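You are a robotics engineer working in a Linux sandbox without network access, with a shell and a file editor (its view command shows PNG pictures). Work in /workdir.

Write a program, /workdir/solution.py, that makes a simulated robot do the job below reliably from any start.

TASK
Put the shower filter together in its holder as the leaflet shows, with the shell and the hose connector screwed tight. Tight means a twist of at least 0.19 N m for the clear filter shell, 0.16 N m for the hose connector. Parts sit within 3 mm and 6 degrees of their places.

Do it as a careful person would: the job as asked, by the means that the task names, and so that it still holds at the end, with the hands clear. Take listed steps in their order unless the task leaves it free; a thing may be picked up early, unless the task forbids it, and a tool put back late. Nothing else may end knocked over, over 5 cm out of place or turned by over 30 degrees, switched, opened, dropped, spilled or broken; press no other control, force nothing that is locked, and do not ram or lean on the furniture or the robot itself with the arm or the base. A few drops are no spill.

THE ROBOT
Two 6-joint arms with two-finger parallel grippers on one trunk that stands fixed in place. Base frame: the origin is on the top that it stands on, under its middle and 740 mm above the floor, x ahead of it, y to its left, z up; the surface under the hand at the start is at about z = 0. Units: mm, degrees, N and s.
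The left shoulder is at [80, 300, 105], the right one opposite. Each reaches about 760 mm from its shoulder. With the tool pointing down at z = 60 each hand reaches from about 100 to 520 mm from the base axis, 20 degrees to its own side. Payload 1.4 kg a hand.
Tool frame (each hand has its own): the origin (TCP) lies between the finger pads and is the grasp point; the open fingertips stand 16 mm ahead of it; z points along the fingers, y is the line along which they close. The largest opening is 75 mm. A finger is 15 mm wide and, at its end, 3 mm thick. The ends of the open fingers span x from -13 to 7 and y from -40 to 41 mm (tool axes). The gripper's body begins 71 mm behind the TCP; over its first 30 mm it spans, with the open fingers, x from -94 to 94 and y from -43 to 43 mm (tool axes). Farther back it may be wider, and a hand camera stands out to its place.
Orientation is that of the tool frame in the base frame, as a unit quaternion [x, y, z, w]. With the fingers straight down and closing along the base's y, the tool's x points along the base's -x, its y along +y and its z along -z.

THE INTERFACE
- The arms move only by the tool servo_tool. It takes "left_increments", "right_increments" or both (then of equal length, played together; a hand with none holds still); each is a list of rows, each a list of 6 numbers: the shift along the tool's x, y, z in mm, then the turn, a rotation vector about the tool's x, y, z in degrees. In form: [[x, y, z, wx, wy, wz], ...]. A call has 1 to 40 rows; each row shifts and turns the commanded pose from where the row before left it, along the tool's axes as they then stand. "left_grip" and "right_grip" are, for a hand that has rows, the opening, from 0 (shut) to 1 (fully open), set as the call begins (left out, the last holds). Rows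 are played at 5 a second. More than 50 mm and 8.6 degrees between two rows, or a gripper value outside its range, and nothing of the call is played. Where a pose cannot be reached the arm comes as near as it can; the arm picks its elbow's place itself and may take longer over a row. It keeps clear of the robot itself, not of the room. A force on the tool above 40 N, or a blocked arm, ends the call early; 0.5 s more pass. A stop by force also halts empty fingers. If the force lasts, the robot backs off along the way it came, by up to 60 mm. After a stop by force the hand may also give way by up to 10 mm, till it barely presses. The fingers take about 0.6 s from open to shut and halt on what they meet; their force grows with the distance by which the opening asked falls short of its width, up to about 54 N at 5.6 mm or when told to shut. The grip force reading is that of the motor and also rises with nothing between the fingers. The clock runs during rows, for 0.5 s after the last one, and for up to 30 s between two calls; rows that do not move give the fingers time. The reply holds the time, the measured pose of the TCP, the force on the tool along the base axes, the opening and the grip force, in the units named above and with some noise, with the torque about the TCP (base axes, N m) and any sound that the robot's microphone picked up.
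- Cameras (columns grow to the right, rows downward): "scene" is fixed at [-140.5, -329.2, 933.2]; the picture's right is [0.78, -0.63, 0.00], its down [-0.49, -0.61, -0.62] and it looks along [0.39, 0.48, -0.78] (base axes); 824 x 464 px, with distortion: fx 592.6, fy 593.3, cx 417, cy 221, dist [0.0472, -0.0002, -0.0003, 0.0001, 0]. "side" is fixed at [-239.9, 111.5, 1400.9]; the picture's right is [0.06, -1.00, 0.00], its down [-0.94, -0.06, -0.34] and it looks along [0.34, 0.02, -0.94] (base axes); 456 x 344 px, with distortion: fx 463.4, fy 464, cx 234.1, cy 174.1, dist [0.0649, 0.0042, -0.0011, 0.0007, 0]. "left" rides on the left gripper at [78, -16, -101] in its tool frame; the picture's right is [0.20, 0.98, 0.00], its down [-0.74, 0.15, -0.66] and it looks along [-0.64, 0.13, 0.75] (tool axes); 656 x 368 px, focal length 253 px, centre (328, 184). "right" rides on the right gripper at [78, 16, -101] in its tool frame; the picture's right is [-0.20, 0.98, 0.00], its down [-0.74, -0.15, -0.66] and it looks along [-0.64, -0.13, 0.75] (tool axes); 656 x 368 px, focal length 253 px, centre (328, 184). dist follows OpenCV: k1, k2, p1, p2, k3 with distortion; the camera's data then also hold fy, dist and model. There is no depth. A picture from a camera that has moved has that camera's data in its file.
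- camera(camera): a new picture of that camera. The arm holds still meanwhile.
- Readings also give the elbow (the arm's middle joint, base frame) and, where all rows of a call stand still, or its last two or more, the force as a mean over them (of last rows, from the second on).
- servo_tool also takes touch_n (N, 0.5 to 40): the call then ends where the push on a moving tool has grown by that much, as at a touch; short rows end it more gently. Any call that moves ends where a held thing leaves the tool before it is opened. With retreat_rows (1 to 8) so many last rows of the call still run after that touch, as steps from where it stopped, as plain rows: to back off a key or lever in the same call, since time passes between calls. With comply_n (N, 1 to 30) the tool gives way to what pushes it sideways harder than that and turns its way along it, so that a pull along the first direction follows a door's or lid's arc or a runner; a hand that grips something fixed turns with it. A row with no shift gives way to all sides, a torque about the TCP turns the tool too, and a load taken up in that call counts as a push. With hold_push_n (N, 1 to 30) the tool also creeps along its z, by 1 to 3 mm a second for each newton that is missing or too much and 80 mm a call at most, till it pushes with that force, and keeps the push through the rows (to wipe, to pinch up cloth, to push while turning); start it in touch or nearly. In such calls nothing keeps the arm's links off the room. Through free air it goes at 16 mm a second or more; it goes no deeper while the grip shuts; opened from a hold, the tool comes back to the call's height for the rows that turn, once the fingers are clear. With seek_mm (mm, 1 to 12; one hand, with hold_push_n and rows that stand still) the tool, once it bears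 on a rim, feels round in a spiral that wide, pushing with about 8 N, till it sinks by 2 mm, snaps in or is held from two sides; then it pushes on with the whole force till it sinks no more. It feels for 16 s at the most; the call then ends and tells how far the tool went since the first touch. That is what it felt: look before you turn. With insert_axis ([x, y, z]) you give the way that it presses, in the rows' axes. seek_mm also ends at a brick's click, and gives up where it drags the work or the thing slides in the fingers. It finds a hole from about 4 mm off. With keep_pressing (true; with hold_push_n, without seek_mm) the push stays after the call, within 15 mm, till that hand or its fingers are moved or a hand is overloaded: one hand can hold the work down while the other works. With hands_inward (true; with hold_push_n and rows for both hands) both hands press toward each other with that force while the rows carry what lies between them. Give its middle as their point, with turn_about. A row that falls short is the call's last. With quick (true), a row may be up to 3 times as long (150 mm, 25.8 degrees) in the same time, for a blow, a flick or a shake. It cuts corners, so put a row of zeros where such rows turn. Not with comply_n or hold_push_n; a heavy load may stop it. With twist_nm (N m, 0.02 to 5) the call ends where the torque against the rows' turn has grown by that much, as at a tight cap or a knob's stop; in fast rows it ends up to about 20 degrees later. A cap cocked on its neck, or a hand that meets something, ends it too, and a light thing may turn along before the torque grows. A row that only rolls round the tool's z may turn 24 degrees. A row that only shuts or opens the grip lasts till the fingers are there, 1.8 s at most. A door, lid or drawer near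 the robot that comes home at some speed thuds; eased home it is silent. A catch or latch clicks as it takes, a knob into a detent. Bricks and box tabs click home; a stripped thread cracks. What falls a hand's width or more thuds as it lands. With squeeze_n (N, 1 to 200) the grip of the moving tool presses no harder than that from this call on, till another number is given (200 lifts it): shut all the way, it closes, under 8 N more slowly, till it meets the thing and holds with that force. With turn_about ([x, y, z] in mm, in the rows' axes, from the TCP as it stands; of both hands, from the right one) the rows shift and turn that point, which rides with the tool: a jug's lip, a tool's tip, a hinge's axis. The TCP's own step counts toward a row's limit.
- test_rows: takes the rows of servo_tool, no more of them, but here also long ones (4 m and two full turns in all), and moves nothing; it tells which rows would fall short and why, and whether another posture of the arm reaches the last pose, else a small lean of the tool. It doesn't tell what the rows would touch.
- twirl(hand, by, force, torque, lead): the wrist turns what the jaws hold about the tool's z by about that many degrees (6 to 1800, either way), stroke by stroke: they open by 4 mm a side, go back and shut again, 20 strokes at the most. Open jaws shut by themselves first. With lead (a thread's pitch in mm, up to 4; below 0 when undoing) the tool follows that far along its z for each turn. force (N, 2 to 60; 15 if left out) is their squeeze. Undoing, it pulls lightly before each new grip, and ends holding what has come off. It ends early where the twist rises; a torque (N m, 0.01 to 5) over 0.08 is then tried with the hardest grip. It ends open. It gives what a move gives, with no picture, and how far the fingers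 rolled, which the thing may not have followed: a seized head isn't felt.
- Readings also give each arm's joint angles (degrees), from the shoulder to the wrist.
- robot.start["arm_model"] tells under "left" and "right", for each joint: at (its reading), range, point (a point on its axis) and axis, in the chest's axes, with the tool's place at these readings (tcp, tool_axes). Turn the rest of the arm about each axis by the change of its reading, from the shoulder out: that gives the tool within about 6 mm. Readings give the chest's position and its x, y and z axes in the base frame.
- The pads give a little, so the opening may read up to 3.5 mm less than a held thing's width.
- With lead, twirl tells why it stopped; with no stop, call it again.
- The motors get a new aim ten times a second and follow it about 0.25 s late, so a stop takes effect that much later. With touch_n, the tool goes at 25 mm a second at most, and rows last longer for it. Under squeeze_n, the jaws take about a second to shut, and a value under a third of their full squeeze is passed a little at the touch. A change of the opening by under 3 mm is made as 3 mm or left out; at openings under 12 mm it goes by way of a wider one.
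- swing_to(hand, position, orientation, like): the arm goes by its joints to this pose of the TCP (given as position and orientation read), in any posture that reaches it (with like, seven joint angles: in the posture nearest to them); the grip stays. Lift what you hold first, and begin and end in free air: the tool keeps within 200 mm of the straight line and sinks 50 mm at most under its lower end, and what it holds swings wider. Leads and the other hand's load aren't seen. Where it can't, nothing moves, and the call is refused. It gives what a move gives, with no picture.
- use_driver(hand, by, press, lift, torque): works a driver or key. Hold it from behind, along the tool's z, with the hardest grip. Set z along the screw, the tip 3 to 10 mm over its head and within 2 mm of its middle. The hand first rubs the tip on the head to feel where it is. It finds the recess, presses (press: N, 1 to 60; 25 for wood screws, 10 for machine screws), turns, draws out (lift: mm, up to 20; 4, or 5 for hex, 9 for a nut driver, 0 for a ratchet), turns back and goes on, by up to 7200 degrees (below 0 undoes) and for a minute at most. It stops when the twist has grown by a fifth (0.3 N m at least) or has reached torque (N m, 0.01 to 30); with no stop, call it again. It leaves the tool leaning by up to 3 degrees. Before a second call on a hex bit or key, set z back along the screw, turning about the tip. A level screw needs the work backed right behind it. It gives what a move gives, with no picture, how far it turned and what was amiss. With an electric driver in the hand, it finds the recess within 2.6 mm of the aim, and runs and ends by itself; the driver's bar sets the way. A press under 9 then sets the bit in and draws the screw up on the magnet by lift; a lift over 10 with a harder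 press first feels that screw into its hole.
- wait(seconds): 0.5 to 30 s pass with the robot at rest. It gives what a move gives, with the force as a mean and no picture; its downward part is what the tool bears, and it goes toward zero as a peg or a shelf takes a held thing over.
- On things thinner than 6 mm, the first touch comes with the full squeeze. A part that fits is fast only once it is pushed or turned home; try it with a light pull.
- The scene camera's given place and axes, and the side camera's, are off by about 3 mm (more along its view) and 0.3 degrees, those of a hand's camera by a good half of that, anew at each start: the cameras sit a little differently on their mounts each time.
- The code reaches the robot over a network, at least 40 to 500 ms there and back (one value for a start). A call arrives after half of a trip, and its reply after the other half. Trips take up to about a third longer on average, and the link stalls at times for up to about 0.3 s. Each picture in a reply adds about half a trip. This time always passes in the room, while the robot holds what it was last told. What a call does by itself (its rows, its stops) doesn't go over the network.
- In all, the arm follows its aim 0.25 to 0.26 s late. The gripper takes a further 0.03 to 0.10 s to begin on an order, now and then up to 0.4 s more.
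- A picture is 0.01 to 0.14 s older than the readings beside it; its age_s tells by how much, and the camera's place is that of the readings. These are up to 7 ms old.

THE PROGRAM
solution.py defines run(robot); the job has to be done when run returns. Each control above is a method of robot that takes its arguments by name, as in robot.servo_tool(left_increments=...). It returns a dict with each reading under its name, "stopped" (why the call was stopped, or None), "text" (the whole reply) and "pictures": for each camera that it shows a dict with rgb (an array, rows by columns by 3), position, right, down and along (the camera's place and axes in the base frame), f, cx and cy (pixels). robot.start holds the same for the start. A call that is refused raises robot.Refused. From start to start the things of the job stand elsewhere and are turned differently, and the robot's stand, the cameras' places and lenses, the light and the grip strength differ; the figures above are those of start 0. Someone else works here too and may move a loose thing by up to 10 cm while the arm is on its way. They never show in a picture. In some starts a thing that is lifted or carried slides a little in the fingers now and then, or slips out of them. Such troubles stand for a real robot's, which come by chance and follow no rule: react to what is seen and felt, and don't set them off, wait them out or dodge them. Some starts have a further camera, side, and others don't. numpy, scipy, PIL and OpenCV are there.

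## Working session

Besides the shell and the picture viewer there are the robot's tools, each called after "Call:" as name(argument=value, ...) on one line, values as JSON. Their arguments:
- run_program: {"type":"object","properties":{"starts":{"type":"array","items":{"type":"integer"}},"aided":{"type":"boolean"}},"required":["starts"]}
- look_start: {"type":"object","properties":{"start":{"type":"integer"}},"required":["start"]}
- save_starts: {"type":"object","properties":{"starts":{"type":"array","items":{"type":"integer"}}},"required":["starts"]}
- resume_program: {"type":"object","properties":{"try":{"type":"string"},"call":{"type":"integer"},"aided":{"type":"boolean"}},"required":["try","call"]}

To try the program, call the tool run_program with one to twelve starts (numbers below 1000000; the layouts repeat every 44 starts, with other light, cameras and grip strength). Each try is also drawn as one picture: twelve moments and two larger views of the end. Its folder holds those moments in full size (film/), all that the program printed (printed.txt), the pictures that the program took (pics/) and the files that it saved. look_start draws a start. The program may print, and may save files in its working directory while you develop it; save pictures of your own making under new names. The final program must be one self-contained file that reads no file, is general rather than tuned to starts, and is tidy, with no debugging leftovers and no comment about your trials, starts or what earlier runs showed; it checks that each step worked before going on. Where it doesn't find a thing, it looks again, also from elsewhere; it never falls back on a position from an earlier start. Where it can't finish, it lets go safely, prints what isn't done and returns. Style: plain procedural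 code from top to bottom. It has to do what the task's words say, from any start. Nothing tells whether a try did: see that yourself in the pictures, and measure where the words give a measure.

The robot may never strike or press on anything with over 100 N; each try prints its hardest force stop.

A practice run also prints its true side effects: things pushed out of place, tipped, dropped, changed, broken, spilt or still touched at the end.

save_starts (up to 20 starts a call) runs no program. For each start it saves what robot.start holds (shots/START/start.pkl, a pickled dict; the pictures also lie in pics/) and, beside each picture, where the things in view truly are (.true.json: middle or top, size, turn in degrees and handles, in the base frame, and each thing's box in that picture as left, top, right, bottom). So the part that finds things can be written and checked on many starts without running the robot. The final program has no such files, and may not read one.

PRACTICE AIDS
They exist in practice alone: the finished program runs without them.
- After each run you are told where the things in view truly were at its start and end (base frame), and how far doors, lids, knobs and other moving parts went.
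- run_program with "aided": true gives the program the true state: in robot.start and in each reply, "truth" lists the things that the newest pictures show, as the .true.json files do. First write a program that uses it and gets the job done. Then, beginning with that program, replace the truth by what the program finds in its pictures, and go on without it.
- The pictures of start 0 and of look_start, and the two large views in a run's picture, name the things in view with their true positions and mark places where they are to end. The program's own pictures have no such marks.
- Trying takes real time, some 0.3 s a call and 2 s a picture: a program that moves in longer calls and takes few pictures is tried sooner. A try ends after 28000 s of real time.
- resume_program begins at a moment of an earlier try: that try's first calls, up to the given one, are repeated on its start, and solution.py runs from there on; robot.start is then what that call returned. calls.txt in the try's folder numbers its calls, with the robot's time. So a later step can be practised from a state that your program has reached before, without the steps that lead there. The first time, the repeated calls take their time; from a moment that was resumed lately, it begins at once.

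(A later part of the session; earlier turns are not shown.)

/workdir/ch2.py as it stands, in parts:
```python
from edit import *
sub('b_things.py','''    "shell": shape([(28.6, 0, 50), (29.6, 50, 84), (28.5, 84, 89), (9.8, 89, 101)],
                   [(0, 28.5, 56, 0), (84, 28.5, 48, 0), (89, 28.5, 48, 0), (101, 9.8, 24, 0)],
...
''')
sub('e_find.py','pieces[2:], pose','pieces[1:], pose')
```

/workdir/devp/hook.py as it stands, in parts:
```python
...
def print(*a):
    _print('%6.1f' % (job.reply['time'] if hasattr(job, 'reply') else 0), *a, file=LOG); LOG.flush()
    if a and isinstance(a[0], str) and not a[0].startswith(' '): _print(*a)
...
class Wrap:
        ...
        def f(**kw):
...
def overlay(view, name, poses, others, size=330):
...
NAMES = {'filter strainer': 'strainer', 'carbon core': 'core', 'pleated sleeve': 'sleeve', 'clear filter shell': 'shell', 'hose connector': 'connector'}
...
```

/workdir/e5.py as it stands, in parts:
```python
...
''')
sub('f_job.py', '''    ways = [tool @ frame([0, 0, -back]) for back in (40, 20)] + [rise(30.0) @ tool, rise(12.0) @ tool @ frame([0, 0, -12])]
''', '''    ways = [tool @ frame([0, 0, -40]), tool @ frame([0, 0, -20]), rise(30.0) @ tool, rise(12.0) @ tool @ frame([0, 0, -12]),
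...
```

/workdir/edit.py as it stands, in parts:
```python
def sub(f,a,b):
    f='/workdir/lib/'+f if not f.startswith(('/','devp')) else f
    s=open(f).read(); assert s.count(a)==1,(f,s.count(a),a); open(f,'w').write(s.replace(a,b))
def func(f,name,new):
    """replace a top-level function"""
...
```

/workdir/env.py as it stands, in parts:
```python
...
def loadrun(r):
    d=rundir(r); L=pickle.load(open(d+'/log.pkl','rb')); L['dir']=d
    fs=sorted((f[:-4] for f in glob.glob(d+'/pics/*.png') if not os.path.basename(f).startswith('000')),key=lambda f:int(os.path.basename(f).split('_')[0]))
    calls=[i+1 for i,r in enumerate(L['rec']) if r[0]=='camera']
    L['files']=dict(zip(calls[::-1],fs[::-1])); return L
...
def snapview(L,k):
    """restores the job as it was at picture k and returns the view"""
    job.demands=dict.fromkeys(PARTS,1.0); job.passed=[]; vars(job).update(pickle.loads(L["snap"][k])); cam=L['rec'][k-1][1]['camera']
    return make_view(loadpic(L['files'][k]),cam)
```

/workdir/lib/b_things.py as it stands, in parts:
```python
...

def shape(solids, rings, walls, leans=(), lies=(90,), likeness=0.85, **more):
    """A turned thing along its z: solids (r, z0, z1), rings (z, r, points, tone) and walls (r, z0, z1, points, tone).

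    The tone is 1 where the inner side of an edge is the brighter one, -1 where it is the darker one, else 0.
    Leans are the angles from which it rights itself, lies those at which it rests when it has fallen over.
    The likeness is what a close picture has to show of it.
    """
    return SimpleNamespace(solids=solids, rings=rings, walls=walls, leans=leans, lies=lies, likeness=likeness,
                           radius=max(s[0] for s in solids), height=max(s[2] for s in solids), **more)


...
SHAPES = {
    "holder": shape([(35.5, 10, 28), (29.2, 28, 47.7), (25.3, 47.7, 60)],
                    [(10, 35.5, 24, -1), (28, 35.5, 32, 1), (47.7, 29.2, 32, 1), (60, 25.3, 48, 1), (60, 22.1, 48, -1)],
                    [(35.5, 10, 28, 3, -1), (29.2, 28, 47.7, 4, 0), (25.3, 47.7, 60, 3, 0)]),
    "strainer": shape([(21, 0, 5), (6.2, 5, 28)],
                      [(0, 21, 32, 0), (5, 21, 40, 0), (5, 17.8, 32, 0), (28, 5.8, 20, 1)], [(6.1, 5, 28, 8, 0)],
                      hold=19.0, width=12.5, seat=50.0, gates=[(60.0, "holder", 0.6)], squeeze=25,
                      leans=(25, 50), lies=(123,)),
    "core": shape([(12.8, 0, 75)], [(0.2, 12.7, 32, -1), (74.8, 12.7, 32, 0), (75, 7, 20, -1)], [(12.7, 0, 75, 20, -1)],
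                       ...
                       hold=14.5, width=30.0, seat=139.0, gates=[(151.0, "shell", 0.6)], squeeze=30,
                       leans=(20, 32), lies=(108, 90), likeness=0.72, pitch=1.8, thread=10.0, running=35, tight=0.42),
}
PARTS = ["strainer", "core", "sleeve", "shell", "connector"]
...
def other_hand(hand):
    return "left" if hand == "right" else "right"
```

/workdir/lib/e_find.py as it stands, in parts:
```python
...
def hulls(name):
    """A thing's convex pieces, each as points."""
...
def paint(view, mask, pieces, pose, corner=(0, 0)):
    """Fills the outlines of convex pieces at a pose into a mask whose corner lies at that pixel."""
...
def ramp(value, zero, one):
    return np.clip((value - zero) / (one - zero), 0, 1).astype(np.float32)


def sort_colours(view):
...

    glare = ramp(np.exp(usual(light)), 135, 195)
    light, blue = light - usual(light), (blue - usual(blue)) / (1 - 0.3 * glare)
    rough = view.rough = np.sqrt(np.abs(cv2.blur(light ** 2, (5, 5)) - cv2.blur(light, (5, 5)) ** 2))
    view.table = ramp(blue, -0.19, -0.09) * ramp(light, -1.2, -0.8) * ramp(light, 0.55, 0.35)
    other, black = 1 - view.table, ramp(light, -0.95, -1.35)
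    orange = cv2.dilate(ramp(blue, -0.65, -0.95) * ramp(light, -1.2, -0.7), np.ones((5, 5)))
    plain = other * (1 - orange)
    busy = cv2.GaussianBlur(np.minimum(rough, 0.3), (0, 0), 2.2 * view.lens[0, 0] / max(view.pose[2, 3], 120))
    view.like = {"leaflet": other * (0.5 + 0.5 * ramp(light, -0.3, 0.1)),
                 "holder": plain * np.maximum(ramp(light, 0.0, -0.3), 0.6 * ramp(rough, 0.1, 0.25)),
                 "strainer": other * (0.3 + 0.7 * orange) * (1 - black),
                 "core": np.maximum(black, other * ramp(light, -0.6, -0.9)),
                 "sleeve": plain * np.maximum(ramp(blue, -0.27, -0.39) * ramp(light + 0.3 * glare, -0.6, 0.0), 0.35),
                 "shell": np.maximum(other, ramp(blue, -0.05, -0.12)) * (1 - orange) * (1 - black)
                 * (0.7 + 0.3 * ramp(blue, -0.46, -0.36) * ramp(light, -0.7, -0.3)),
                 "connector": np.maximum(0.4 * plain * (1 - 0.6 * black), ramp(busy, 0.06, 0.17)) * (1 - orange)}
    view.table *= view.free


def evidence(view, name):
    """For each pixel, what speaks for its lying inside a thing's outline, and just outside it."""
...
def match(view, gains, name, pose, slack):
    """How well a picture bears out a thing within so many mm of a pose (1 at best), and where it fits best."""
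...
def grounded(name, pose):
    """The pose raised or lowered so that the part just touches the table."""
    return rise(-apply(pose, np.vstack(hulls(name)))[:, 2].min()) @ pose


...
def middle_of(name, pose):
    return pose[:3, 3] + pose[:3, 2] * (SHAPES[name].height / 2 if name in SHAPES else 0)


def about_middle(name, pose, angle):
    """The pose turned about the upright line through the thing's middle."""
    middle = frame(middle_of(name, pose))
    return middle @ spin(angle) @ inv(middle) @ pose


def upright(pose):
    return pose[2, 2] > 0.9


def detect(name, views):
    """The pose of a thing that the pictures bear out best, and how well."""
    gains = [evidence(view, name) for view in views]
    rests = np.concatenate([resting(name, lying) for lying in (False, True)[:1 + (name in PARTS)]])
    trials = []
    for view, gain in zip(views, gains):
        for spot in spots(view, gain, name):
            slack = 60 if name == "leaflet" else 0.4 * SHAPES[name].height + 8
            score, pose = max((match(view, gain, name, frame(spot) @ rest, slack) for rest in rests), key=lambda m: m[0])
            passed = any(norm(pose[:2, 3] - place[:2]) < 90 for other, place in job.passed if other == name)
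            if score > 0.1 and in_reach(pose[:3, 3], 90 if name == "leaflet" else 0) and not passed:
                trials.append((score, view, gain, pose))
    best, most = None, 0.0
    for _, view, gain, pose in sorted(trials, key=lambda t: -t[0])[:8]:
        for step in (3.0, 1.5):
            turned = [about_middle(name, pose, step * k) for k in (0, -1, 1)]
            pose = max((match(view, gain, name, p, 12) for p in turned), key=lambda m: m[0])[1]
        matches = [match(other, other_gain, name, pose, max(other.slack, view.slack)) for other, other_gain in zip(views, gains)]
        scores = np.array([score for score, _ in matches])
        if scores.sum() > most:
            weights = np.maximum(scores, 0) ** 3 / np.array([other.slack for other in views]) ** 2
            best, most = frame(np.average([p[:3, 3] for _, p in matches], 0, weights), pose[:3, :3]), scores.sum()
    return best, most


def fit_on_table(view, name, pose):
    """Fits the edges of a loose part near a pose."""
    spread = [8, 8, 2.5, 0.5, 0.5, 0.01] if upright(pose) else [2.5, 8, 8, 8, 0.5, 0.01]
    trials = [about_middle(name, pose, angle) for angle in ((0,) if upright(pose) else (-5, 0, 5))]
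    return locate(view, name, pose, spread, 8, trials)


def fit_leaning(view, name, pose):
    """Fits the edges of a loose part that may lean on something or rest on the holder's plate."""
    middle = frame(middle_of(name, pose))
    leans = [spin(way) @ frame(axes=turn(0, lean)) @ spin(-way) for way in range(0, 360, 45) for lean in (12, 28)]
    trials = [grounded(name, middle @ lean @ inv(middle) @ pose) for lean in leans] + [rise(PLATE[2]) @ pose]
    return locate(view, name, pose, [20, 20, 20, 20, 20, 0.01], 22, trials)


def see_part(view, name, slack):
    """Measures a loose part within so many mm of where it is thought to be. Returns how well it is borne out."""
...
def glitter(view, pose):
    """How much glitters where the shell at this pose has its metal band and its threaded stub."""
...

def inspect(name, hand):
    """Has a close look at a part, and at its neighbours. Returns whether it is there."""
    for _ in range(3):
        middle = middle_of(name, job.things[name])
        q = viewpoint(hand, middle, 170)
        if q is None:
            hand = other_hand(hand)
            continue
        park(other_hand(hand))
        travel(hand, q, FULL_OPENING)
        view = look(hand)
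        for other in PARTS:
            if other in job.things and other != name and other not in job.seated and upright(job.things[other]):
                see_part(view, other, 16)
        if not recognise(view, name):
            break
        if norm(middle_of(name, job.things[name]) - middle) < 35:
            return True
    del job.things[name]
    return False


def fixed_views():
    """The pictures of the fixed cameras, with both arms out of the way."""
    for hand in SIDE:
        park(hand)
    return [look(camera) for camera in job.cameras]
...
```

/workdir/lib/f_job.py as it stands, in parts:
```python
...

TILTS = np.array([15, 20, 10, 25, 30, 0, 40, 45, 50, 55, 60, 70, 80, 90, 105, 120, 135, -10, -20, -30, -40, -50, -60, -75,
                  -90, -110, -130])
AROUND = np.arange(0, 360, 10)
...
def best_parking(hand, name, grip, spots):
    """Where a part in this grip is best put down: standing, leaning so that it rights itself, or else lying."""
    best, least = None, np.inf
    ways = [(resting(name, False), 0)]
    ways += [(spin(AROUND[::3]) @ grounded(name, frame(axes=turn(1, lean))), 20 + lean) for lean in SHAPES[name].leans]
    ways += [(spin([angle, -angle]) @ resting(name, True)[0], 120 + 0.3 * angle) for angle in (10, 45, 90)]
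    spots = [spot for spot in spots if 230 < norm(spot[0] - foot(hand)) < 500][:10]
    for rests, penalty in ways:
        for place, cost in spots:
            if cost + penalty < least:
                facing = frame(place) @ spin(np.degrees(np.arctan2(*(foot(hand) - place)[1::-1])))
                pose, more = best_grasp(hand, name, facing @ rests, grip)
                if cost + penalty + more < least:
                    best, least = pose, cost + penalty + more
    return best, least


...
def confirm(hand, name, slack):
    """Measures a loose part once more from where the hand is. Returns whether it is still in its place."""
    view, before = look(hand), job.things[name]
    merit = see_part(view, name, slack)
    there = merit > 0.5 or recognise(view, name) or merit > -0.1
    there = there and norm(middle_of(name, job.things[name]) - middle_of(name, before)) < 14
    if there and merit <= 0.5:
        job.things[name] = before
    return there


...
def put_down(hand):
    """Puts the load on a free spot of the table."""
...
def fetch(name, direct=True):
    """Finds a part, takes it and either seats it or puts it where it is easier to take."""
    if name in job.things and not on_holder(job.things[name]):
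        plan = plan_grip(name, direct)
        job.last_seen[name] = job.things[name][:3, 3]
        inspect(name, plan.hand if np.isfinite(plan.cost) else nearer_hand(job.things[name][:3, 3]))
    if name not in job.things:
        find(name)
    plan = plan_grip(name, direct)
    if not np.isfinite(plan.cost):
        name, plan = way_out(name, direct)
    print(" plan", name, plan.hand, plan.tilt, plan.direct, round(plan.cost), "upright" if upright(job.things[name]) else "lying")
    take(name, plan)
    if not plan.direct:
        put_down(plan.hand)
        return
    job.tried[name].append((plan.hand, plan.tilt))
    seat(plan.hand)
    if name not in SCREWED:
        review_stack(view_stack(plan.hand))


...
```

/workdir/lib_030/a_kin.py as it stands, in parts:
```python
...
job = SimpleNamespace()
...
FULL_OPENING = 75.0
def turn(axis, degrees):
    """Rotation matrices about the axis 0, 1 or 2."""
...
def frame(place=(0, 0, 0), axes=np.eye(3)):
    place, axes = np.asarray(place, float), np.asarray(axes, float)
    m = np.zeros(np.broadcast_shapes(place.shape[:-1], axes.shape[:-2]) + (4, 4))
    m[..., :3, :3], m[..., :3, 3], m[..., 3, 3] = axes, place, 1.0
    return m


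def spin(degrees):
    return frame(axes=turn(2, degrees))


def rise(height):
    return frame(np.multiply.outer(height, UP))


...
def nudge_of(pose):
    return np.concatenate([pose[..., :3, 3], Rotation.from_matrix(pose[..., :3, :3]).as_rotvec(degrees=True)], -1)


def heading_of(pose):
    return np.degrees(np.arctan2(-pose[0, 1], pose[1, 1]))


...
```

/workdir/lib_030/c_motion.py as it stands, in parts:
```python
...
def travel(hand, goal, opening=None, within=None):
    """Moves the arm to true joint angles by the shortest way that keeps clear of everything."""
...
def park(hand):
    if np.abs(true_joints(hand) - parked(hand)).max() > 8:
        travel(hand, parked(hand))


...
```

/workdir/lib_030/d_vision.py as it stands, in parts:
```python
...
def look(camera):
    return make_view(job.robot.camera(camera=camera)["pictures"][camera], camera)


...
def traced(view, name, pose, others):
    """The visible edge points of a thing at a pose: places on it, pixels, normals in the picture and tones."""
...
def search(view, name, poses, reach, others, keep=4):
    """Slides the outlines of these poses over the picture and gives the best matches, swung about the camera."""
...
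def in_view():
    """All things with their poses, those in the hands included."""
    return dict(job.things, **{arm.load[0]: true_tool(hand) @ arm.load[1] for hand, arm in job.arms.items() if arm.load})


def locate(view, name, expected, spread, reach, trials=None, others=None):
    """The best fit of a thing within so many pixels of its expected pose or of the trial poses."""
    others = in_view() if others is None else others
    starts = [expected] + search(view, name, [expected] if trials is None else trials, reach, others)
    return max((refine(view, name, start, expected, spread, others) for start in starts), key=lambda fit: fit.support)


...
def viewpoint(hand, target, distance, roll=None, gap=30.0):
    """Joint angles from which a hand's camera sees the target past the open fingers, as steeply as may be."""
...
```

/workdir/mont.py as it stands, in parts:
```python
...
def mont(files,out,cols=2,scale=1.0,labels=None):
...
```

View /workdir/v/a.png

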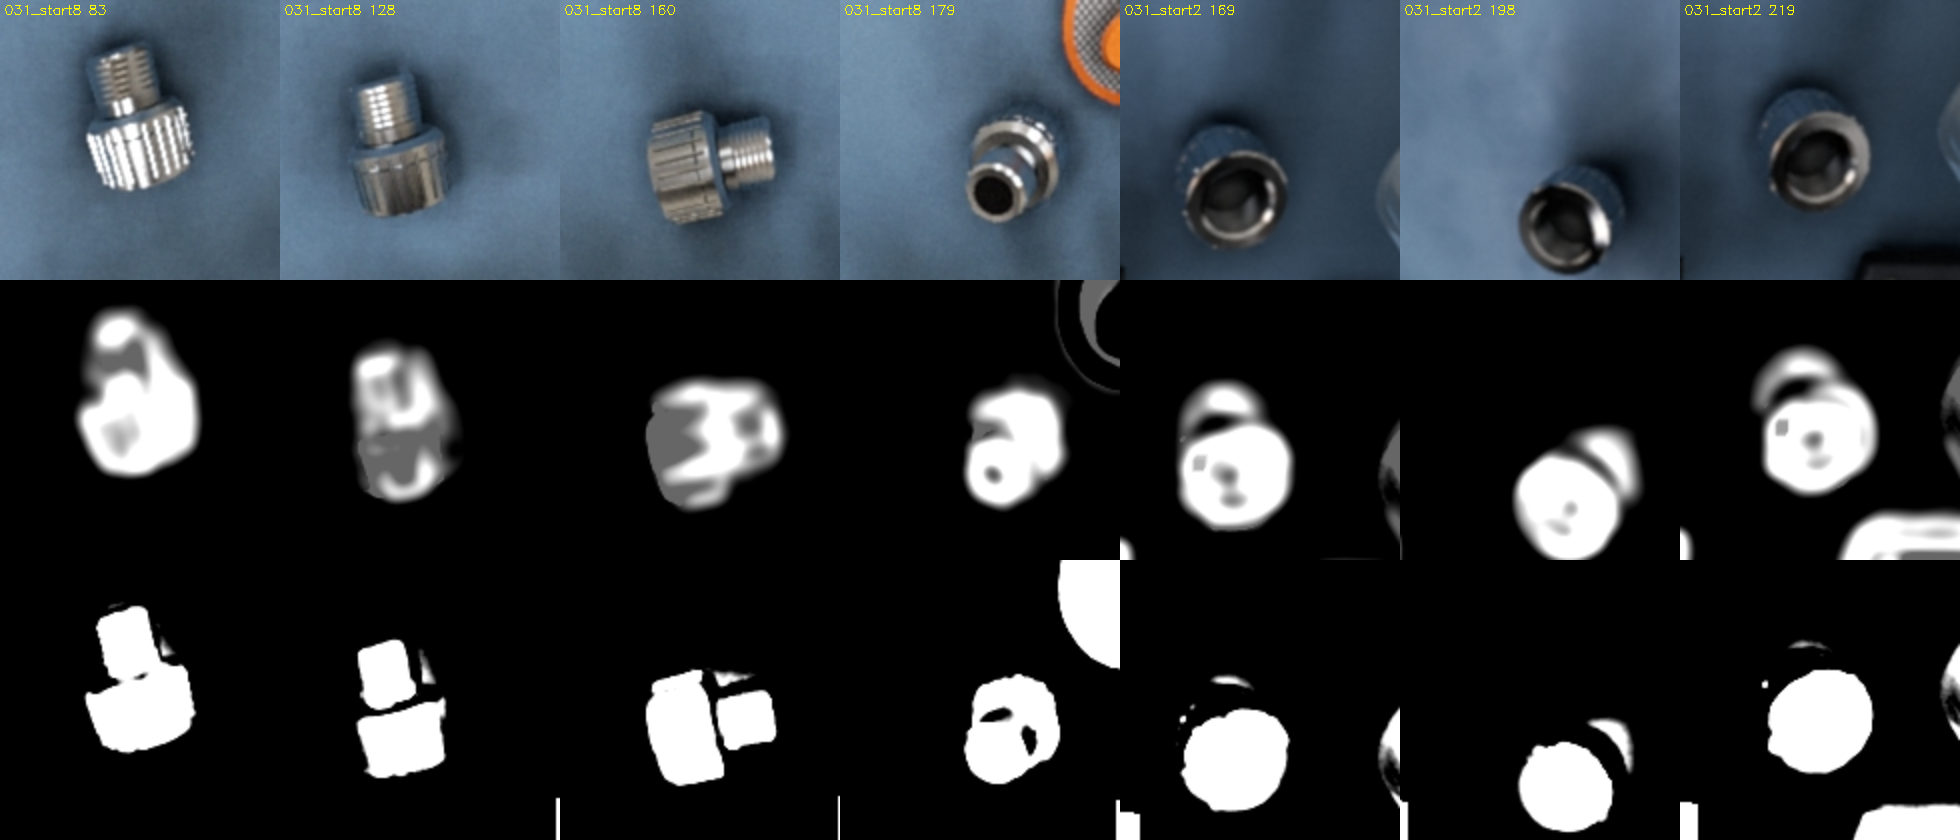

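```bash
cd /workdir && grep -n "resting(" lib/*.py && cat > e1.py <<'E'
from edit import *
sub('b_things.py','leans=(), lies=(90,), likeness=0.85, **more):','leans=(), rests=(0, 90), **more):')
sub('b_things.py','''    Leans are the angles from which it rights itself, lies those at which it rests when it has fallen over.
    The likeness is what a close picture has to show of it.
''','''    Leans are tilts from which it rights itself, rests those at which it can stay on the table.
''')
sub('b_things.py','leans=leans, lies=lies, likeness=likeness,\n','leans=leans, rests=rests,\n')
sub('b_things.py','lies=(108, 90), likeness=0.72, pitch','rests=(0, 108, 90, 180), pitch')
sub('b_things.py','lies=(123,)','rests=(0, 123)')
func('e_find.py','resting','''
def resting(name, tilt):
    """A part's poses on the table at this tilt, with its middle over the origin."""
    pose = grounded(name, frame(axes=turn(1, tilt)) @ rise(-SHAPES[name].height / 2))
    return spin(np.arange(0, 360, 15) if tilt % 180 else [0]) @ pose
''')
sub('e_find.py','''    rests = np.concatenate([resting(name, lying) for lying in (False, True)[:1 + (name in PARTS)]])
''','''    if name in PARTS:
        rests = np.concatenate([resting(name, tilt) for tilt in SHAPES[name].rests])
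    else:
        rests = spin(np.arange(-32, 33, 8) if name == "leaflet" else np.arange(-90, 90, 10))
''')
func('e_find.py','fit_on_table','''
def fit_on_table(view, name, pose):
    """Fits the edges of a loose part near a pose."""
    if abs(pose[2, 2]) > 0.9:
        return locate(view, name, pose, [8, 8, 2.5, 0.5, 0.5, 0.01], 8)
    return locate(view, name, pose, [2.5, 8, 8, 8, 0.5, 0.01], 8, [about_middle(name, pose, angle) for angle in (-5, 0, 5)])
''')
func('e_find.py','recognise','''
def likely_rests(view, gains, name, place):
    """The poses in which a part at this place may rest, going by its patch of colour and by its edges."""
    for tilt in SHAPES[name].rests:
        rests = frame(place * [1, 1, 0]) @ resting(name, tilt)
        best = max((match(view, gains, name, rest, 15) for rest in rests), key=lambda m: m[0])[1]
        yield best
        if len(rests) > 1:
            yield about_middle(name, best, 180)
            if name in ("strainer", "connector"):
                yield from (grounded(name, pose) for pose in search(view, name, rests, 16, in_view(), 2))


def likeness(view, gains, name, fit):
    """How well a close picture bears a fit out. From the side, the connector mirrors the table and has faint edges."""
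    merit = match(view, gains, name, fit.pose, 2)[0] + 1.5 * fit.support
    if name == "shell":
        return merit + 0.6 * glitter(view, fit.pose)
    return merit + 0.05 * upright(fit.pose) + 0.15 * (name == "connector" and abs(fit.pose[2, 2]) < 0.5)


def recognise(view, name):
    """Seeks a part in the whole of a close picture, standing, lying or leaning. Returns whether it is there."""
    gains, (pose, score) = evidence(view, name), detect(name, [view])
    guesses = [job.things[name], *(likely_rests(view, gains, name, middle_of(name, pose)) if score > 0.2 else [])]
    ranked = []
    for guess in guesses:
        fit = fit_on_table(view, name, match(view, gains, name, guess, 25)[1])
        leaning = fit_leaning(view, name, fit.pose)
        change = nudge_of(inv(fit.pose) @ leaning.pose)
        raised = leaning.pose[2, 3] - grounded(name, leaning.pose)[2, 3]
        if leaning.support > max(1.25 * fit.support, 0.22) and -5 < raised < 16 and (norm(change[3:]) > 7 or raised > 6):
            fit = SimpleNamespace(pose=leaning.pose, support=leaning.support / 1.15)
        ranked.append((likeness(view, gains, name, fit), fit.pose))
        print("   guess", np.round([ranked[-1][0], fit.support], 2), middle_of(name, fit.pose).round(), fit.pose[:3, 2].round(1))
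    merit, pose = max(ranked, key=lambda r: r[0])
    there = merit > 0.85 * job.demands[name]
    if there:
        job.things[name] = pose
    return there
''')
func('e_find.py','inspect','''
def inspect(name, hand):
    """Has a close look at a part and its neighbours, from a second side too if need be. Returns whether it is there."""
    roll = None
    for _ in range(4):
        middle = middle_of(name, job.things[name])
        q = viewpoint(hand, middle, 170, roll)
        if q is None:
            hand = other_hand(hand)
            continue
        park(other_hand(hand))
        travel(hand, q, FULL_OPENING)
        view = look(hand)
        for other in PARTS:
            if other in job.things and other != name and other not in job.seated and upright(job.things[other]):
                see_part(view, other, 16)
        if recognise(view, name):
            if norm(middle_of(name, job.things[name]) - middle) < 35:
                return True
        elif roll is None:
            roll = q[5] - np.copysign(80, q[5])
        else:
            break
    del job.things[name]
    return False
''')
sub('e_find.py','''    busy = cv2.GaussianBlur(np.minimum(rough, 0.3), (0, 0), 2.2 * view.lens[0, 0] / max(view.pose[2, 3], 120))
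''','''    grain = 2.2 * view.lens[0, 0] / max(view.pose[2, 3], 120)
    busy, near_busy = (ramp(cv2.GaussianBlur(np.minimum(rough, 0.3), (0, 0), size * grain), low, high)
                       for size, low, high in ((1, 0.06, 0.17), (2.5, 0.03, 0.11)))
''')
sub('e_find.py','np.maximum(0.4 * plain * (1 - 0.6 * black), ramp(busy, 0.06, 0.17)) * (1 - orange)}','np.maximum(np.maximum(0.4, near_busy) * plain * (1 - 0.6 * black), busy) * (1 - orange)}')
sub('f_job.py','ways = [(resting(name, False), 0)]','ways = [(resting(name, 0), 0)]')
sub('f_job.py','''    ways += [(spin([angle, -angle]) @ resting(name, True)[0], 120 + 0.3 * angle) for angle in (10, 45, 90)]
''','''    lying = resting(name, SHAPES[name].rests[1])[0]
    ways += [(spin([angle, -angle]) @ lying, 120 + 0.3 * angle) for angle in (10, 45, 90, 135, 170)]
''')
sub('f_job.py','''105, 120, 135, -10, -20, -30, -40, -50, -60, -75,
                  -90, -110, -130])''','''105, 120, 135, 150, -10, -20, -30, -40, -50, -60,
                  -75, -90, -110, -130, -150])''')
sub('f_job.py','''        put_down(plan.hand)
        return
''','''        put_down(plan.hand)
        job.tried[name] = []
        return
''')
E
python3 e1.py; cat > rc3.py <<'E'
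from env import *
import io,contextlib,re
# all inspect pictures of a part in runs: recognise offline and compare with the truth
name=sys.argv[1]; n=0; bad=0
for d in sorted(sum((glob.glob('runs/'+a+'*') for a in sys.argv[2:]),[])):
    L=loadrun(d); ls=list(open(d+'/log.txt')); ks=[]
    for a,b in zip(ls,ls[1:]):
        m=re.search(r'detect %s pic (\d+) '%name,a)
        if m and 'fit_on_table '+name in b: ks.append(int(m[1]))
    for k in sorted(set(ks)):
        v=snapview(L,k)
        T=[t for i in range(len(L['rec'])) for t in L['rec'][i][2].get('truth',[]) if NAMES.get(t['name'])==name and i>=k-1][:1]
        if not T: continue
        if name not in job.things:
            F=[f for f in L['fits'] if f['pic']==k and f['name']==name]; job.things[name]=F[0]['expected']
        b=io.StringIO()
        with contextlib.redirect_stdout(b): ok=recognise(v,name)
        p=job.things[name]; tilt=np.degrees(np.arccos(p[2,2])); off=norm(middle_of(name,p)[:2]-T[0]['centre'][:2])
        dt=abs(tilt-T[0]['tilt']); dt=min(dt,abs(180-tilt-T[0]['tilt'])) if name in('core','sleeve') else dt
        good=ok and off<25 and dt<12; n+=1; bad+=not good
        best=sorted(b.getvalue().strip('\n').split('\n'))[-1]
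        if not good or T[0]['tilt']>5: print('   ' if good else 'BAD',d[5:],k,T[0]['centre'],T[0]['tilt'],ok,round(off),round(tilt),best,flush=True)
print(n,bad)
E
export OMP_NUM_THREADS=1; (python3 rc3.py connector 031_start8 031_start13 024_start16 > o1.txt 2>&1 &  python3 rc3.py connector 031_start2 031_start1606 030_start8 030_start1606 > o2.txt 2>&1; wait); cut -c1-150 o1.txt o2.txt
```

```text
lib/e_find.py:155:def resting(name, lying):
lib/e_find.py:180:    rests = np.concatenate([resting(name, lying) for lying in (False, True)[:1 + (name in PARTS)]])
lib/e_find.py:245:        lying = max((match(view, gains, name, place @ rest, 15) for rest in resting(name, True)), key=lambda m: m[0])[1]
lib/e_find.py:246:        guesses += [place @ resting(name, False)[0], lying, about_middle(name, lying, 180)]
lib/e_find.py:248:            guesses += [grounded(name, pose) for pose in search(view, name, place @ resting(name, True), 16, in_view())]
lib/f_job.py:88:    ways = [(resting(name, False), 0)]
lib/f_job.py:90:    ways += [(spin([angle, -angle]) @ resting(name, True)[0], 120 + 0.3 * angle) for angle in (10, 45, 90)]
    024_start16 84 [256.0, -111.0, 14.0] 108 True 2 108    guess [1.19 0.29] [ 258. -111.   17.] [ 0.3 -0.9 -0.3]
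    024_start16 91 [256.0, -111.0, 14.0] 108 True 2 108    guess [1.37 0.22] [ 257. -110.   16.] [ 0.3 -0.9 -0.3]
    024_start16 134 [335.0, -232.0, 15.0] 90 True 3 90    guess [1.25 0.24] [ 336. -229.   14.] [-0.2 -1.  -0. ]
    024_start16 138 [335.0, -232.0, 15.0] 90 True 2 90    guess [1.55 0.42] [ 336. -230.   16.] [-0.3 -1.   0. ]
    031_start13 80 [153.0, -254.0, 14.0] 108 True 16 105    guess [1.25 0.19] [ 137. -256.   16.] [ 0.4  0.9 -0.3]
    031_start13 169 [328.0, 391.0, 15.0] 90 True 9 90    guess [1.36 0.27] [319. 391.  16.] [ 0.2 -1.   0. ]
    031_start13 249 [356.0, 373.0, 15.0] 90 True 7 90    guess [1.49 0.32] [349. 372.  13.] [0.9 0.4 0. ]
    031_start13 272 [304.0, 392.0, 14.0] 108 True 10 108    guess [1.63 0.44] [295. 395.  15.] [-0.3  0.9 -0.3]
    031_start8 83 [493.0, -247.0, 14.0] 108 True 10 108    guess [1.21 0.16] [ 502. -242.   13.] [-0.6  0.8 -0.3]
    031_start8 88 [493.0, -247.0, 14.0] 108 True 8 108    guess [1.33 0.24] [ 500. -244.   14.] [-0.6  0.8 -0.3]
    031_start8 90 [493.0, -247.0, 14.0] 108 True 10 108    guess [1.24 0.17] [ 502. -243.   11.] [-0.6  0.8 -0.3]
    031_start8 97 [493.0, -247.0, 14.0] 108 True 7 103    guess [1.37 0.26] [ 500. -246.   10.] [-0.6  0.8 -0.2]
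    031_start8 99 [493.0, -247.0, 14.0] 108 True 11 103    guess [1.24 0.16] [ 503. -243.    9.] [-0.6  0.8 -0.2]
    031_start8 128 [386.0, -310.0, 14.0] 108 True 10 108    guess [1.01 0.19] [ 396. -308.   13.] [-1.  -0.  -0.3]
    031_start8 133 [386.0, -310.0, 14.0] 108 True 10 107    guess [0.96 0.19] [ 396. -308.   14.] [-1.  -0.  -0.3]
    031_start8 139 [386.0, -310.0, 14.0] 108 True 11 107    guess [1.09 0.22] [ 397. -308.   14.] [-1.  -0.  -0.3]
    031_start8 145 [386.0, -310.0, 14.0] 108 True 13 107    guess [0.95 0.19] [ 398. -308.   12.] [-1.  -0.  -0.3]
    031_start8 151 [386.0, -310.0, 14.0] 108 True 11 108    guess [0.88 0.17] [ 397. -308.   14.] [-1.  -0.  -0.3]
    031_start8 160 [386.0, -310.0, 14.0] 108 True 10 112    guess [1.16 0.19] [ 396. -310.   18.] [-0.9  0.  -0.4]
49 0
    030_start1606 426 [397.0, -232.0, 14.0] 108 True 2 107    guess [1.23 0.28] [ 398. -234.   12.] [ 0.4 -0.9 -0.3]
    030_start1606 432 [397.0, -232.0, 14.0] 108 True 3 107    guess [1.29 0.28] [ 398. -235.   12.] [ 0.4 -0.9 -0.3]
    030_start1606 436 [397.0, -232.0, 14.0] 108 True 3 108    guess [1.34 0.22] [ 399. -235.   14.] [ 0.4 -0.9 -0.3]
    030_start8 397 [431.0, -131.0, 14.0] 108 True 14 108    guess [1.28 0.27] [ 445. -131.   12.] [ 0.9 -0.1 -0.3]
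    031_start1606 72 [247.0, -390.0, 15.0] 93 True 1 90    guess [1.37 0.23] [ 246. -390.   15.] [ 0.3  1.  -0. ]
    031_start1606 91 [277.0, -398.0, 15.0] 90 True 1 91    guess [1.51 0.32] [ 276. -398.   15.] [ 0.3  1.  -0. ]
    031_start1606 148 [356.0, -209.0, 14.0] 108 True 2 107    guess [1.2  0.31] [ 358. -208.   13.] [ 0.5  0.8 -0.3]
    031_start1606 172 [446.0, -447.0, 14.0] 108 True 2 106    guess [1.41 0.32] [ 445. -448.   12.] [-0.4 -0.9 -0.3]
    031_start1606 193 [517.0, -457.0, 14.0] 108 True 2 108    guess [1.34 0.26] [ 516. -456.   14.] [-0.5 -0.8 -0.3]
    031_start1606 260 [405.0, -203.0, 15.0] 90 True 1 90    guess [1.23 0.22] [ 406. -203.   14.] [ 0.5  0.8 -0. ]
    031_start1606 281 [406.0, -200.0, 15.0] 90 True 1 90    guess [1.2  0.22] [ 407. -200.   14.] [0.6 0.8 0. ]
    031_start2 76 [291.0, -222.0, 15.0] 90 True 14 90    guess [1.1  0.26] [ 282. -233.   14.] [0.6 0.8 0. ]
    031_start2 97 [299.0, -222.0, 14.0] 108 True 11 108    guess [1.23 0.22] [ 295. -232.   16.] [ 0.6  0.8 -0.3]
BAD 031_start2 163 [160.0, 105.0, 18.0] 180 False 153 108    guess [0.27 0.07] [285.  46.  14.] [ 0.4  0.9 -0.3]
BAD 031_start2 169 [160.0, 105.0, 18.0] 180 True 12 167    guess [1.06 0.27] [148. 108.  25.] [ 0.2 -0.2 -1. ]
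    031_start2 176 [160.0, 105.0, 18.0] 180 True 16 172    guess [1.12 0.25] [147. 114.  19.] [-0.1  0.1 -1. ]
BAD 031_start2 183 [160.0, 105.0, 18.0] 180 True 19 90    guess [1.08 0.19] [151. 122.  13.] [-0.7  0.7 -0. ]
BAD 031_start2 188 [160.0, 105.0, 18.0] 180 False 21 129    guess [0.68 0.3 ] [ 166. -399.    6.] [ 0.  0. -1.]
BAD 031_start2 191 [160.0, 105.0, 18.0] 180 False 21 129    guess [0.13 0.07] [135. 180.  20.] [-0.2  0.8 -0.6]
    031_start2 198 [160.0, 105.0, 18.0] 180 True 9 180    guess [1.19 0.3 ] [155.  98.  17.] [-0. -0. -1.]
BAD 031_start2 201 [160.0, 105.0, 18.0] 180 True 28 107    guess [0.91 0.16] [184. 119.  13.] [ 0.6  0.7 -0.3]
    031_start2 203 [160.0, 105.0, 18.0] 180 True 5 180    guess [1.13 0.2 ] [160. 100.  17.] [-0.  0. -1.]
BAD 031_start2 207 [160.0, 105.0, 18.0] 180 False 5 28    guess [0.58 0.23] [158. 103.  21.] [-0.  0.  1.]
BAD 031_start2 210 [160.0, 105.0, 18.0] 180 True 213 90    guess [0.93 0.13] [296. 269.  16.] [-0.5 -0.8 -0. ]
BAD 031_start2 214 [160.0, 105.0, 18.0] 180 False 169 90    guess [-0.64  0.01] [264. 255.   9.] [-0.9  0.5  0. ]
BAD 031_start2 219 [160.0, 105.0, 18.0] 180 True 19 138    guess [1.14 0.24] [171.  89.  15.] [ 0.5 -0.5 -0.7]
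BAD 031_start2 238 [165.0, 119.0, 18.0] 180 True 26 140    guess [1.21 0.22] [181.  99.   3.] [ 0.4 -0.5 -0.8]
BAD 031_start2 249 [165.0, 119.0, 18.0] 180 True 288 90    guess [1.05 0.51] [ 329. -118.   14.] [ 0.6 -0.8 -0. ]
BAD 031_start2 255 [165.0, 119.0, 18.0] 180 False 271 0    guess [0.44 0.26] [ 322. -105.   18.] [-0. -0.  1.]
BAD 031_start2 265 [165.0, 119.0, 18.0] 180 True 448 108    guess [0.95 0.18] [611. 166.  14.] [ 0.7  0.7 -0.3]
BAD 031_start2 270 [165.0, 119.0, 18.0] 180 False 261 90    guess [0.68 0.12] [408.  97.  17.] [-0.9  0.2 -0.3]
BAD 031_start2 276 [165.0, 119.0, 18.0] 180 False 153 108    guess [0.26 0.07] [283.  54.  14.] [ 0.7  0.7 -0.3]
BAD 031_start2 281 [165.0, 119.0, 18.0] 180 False 293 108    guess [0.58 0.16] [ 298. -133.   15.] [-0.5  0.9 -0. ]
BAD 031_start2 287 [165.0, 119.0, 18.0] 180 False 145 108    guess [-0.56  0.03] [171.  -2.  16.] [-0.7 -0.6 -0.3]
    031_start2 323 [165.0, 119.0, 18.0] 180 True 9 180    guess [1.16 0.33] [165. 110.  18.] [ 0. -0. -1.]
47 18
```

```bash
cd /workdir && cat > d4.py <<'E'
from env import *
L=loadrun('runs/031_start2'); ims=[];lab=[]
for k in (169,176,183,198,203,219,238,323):
    v=snapview(L,k); c=np.array([160,105,0.]) if k<230 else np.array([165,119,0.])
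    c+=[-2,-7,0]
    p=frame(c)@resting('connector',180)[0]
    g=evidence(v,'connector'); s,p2=match(v,g,'connector',p,25)
    f=locate(v,'connector',p,[8,8,2.5,.5,.5,.01],30); f2=fit_on_table(v,'connector',p2)
    print(k,round(s,2),round(f.support,2),f.pose[:3,3].round(),round(f2.support,2),f2.pose[:3,3].round(),likeness(v,g,'connector',f))
    ims.append(overlay(v,'connector',[f.pose],{},400)); lab.append(str(k))
import io,contextlib
for k in (210,249,265):
    v=snapview(L,k)
    if 'connector' not in job.things: job.things['connector']=[f for f in L['fits'] if f['pic']==k and f['name']=='connector'][0]['expected']
    with contextlib.redirect_stdout(io.StringIO()): recognise(v,'connector')
    im=v.rgb[...,::-1].copy()
    for q in traced(v,'connector',job.things['connector'],{})[1]: cv2.circle(im,tuple(q.round().astype(int)),1,(0,0,255),-1)
    ims.append(cv2.resize(im,(400,224))); lab.append(str(k))
mont(ims,'v/a.png',4,labels=lab)
E
OMP_NUM_THREADS=1 python3 d4.py
```

```text
169 0.66 0.22 [150. 106.  35.] 0.23 [150. 107.  36.] 0.9991319051337161
176 0.73 0.09 [150. 109.  36.] 0.23 [148. 114.  36.] 0.8199426997660679
183 0.69 0.21 [151. 112.  37.] 0.21 [151. 112.  36.] 1.0281083403902362
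198 0.73 0.3 [155.  98.  35.] 0.3 [155.  98.  35.] 1.18778186554467
203 0.81 0.22 [158.  99.  33.] 0.21 [160. 100.  35.] 1.140651745230177
219 0.69 0.32 [161.  97.  36.] 0.3 [161.  97.  36.] 1.1530906762113924
238 0.74 0.28 [165. 110.  37.] 0.28 [165. 110.  37.] 1.1334022096992742
323 0.65 0.33 [165. 110.  36.] 0.33 [166. 110.  36.] 1.1650739050490175
```

View /workdir/v/a.png

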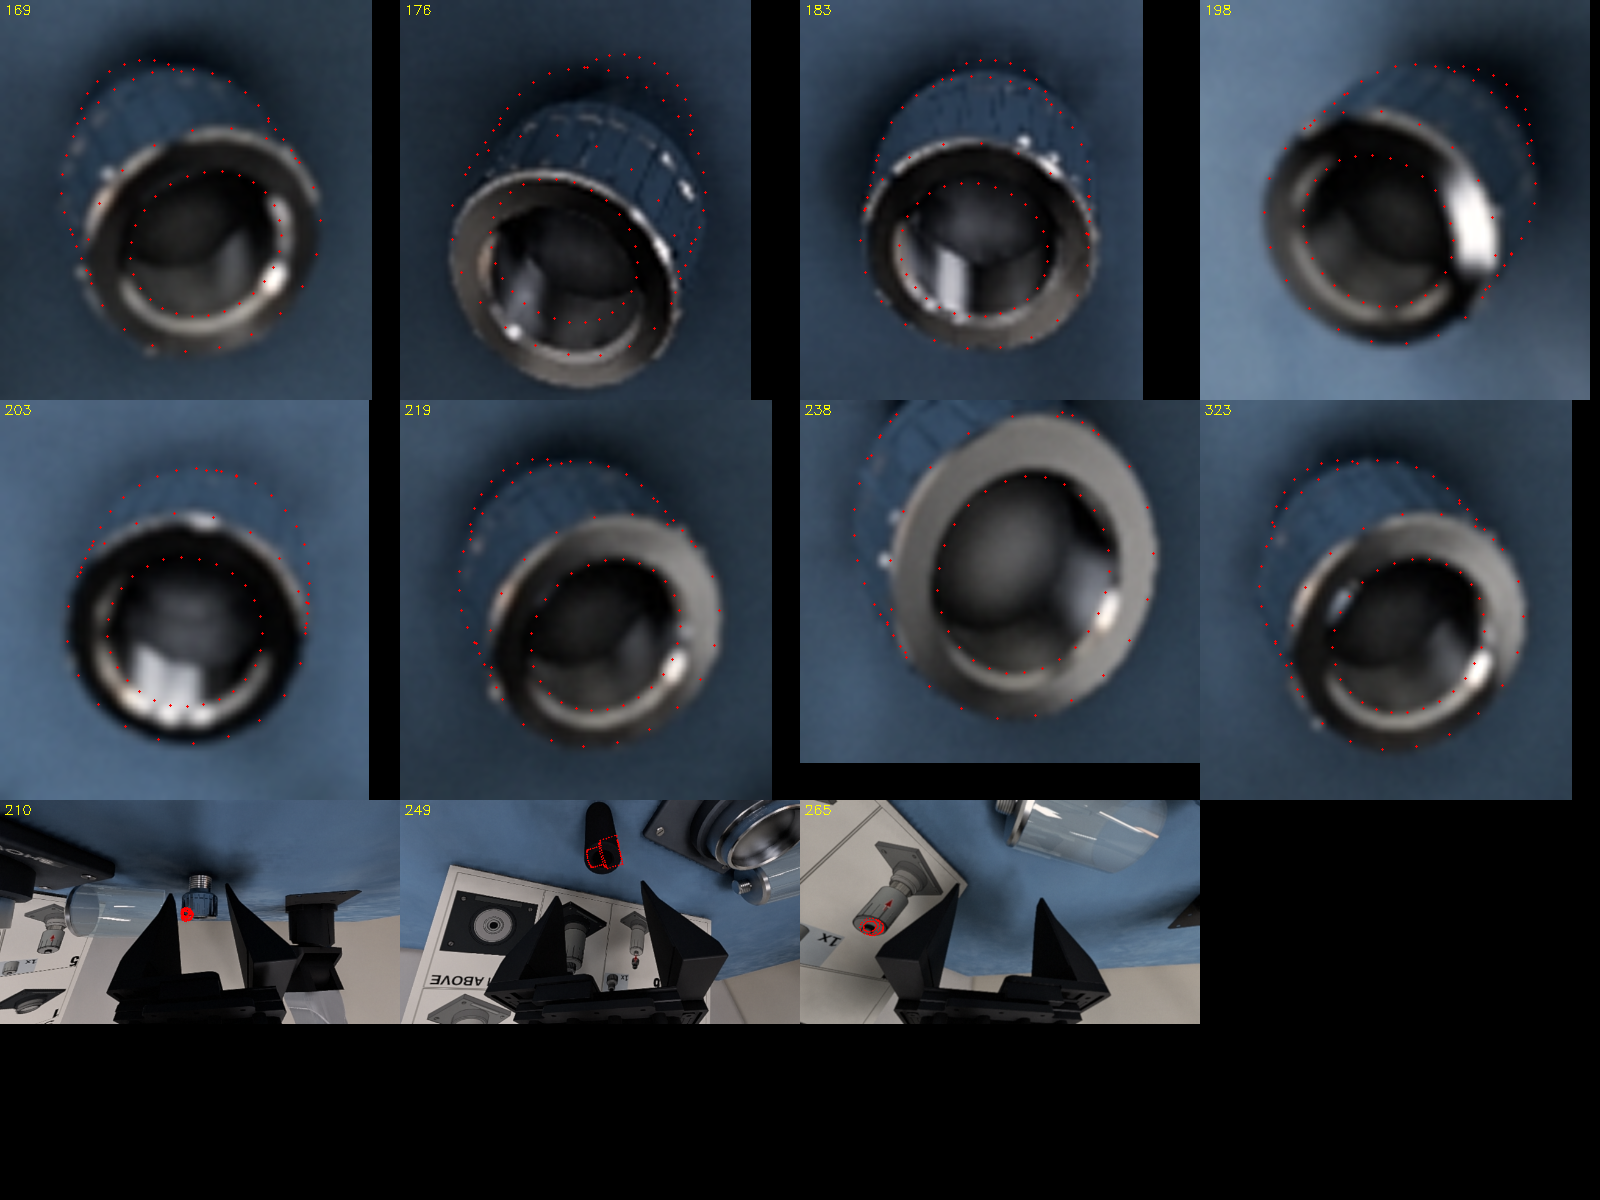

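```bash
cd /workdir && grep "detect leaflet" runs/031_start2/log.txt | cut -c1-220; cat > d4.py <<'E'
from env import *
L=loadrun('runs/031_start2'); ims=[];lab=[]
for k in (249,265,270):
    v=snapview(L,k)
    print({n:(p[:3,3].round(),round(heading_of(p))) for n,p in job.things.items()})
    g=evidence(v,'connector')
    im=v.rgb[...,::-1].copy()
    m=np.zeros_like(v.free)
    for n,p in job.things.items(): paint(v,m,hulls(n),p)
    im[m>0,2]=200
    ims+= [im, cv2.cvtColor(((g[...,0]+1)*127).clip(0,255).astype(np.uint8),cv2.COLOR_GRAY2BGR)]; lab+=[str(k),'']
mont(ims,'v/a.png',2,labels=lab)
E
OMP_NUM_THREADS=1 python3 d4.py
```

```text
   8.6   detect leaflet pic 4 ['scene', 'side', 'scene', 'side'] 2.70 (array([505., -54.,   0.]), array([0., 0., 1.])) []
  88.9   detect leaflet pic 27 ['scene', 'side', 'scene', 'side', 'right', 'left'] 3.58 (array([500., -63.,   0.]), array([0., 0., 1.])) [([500.0, -48.0, 133.0], 0)]
{'leaflet': (array([500., -63.,   0.]), 5), 'holder': (array([250., -18.,   0.]), -2), 'core': (array([ 304., -141.,   -4.]), 0), 'shell': (array([224., 126.,  28.]), -41), 'sleeve': (array([ 304., -398.,    2.]), -23), 'connector': (array([ 305., -115.,   15.]), -48)}
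{'leaflet': (array([500., -63.,   0.]), 5), 'holder': (array([250., -18.,   0.]), -2), 'core': (array([ 301., -133.,   -1.]), 0), 'shell': (array([224., 126.,  28.]), -41), 'sleeve': (array([ 304., -398.,    2.]), -23), 'connector': (array([325., 130.,  15.]), -100)}
{'leaflet': (array([500., -63.,   0.]), 5), 'holder': (array([250., -18.,   0.]), -2), 'core': (array([ 301., -133.,   -1.]), 0), 'shell': (array([224., 126.,  28.]), -41), 'sleeve': (array([ 304., -398.,    2.]), -23), 'connector': (array([320., -98.,  15.]), -166)}
```

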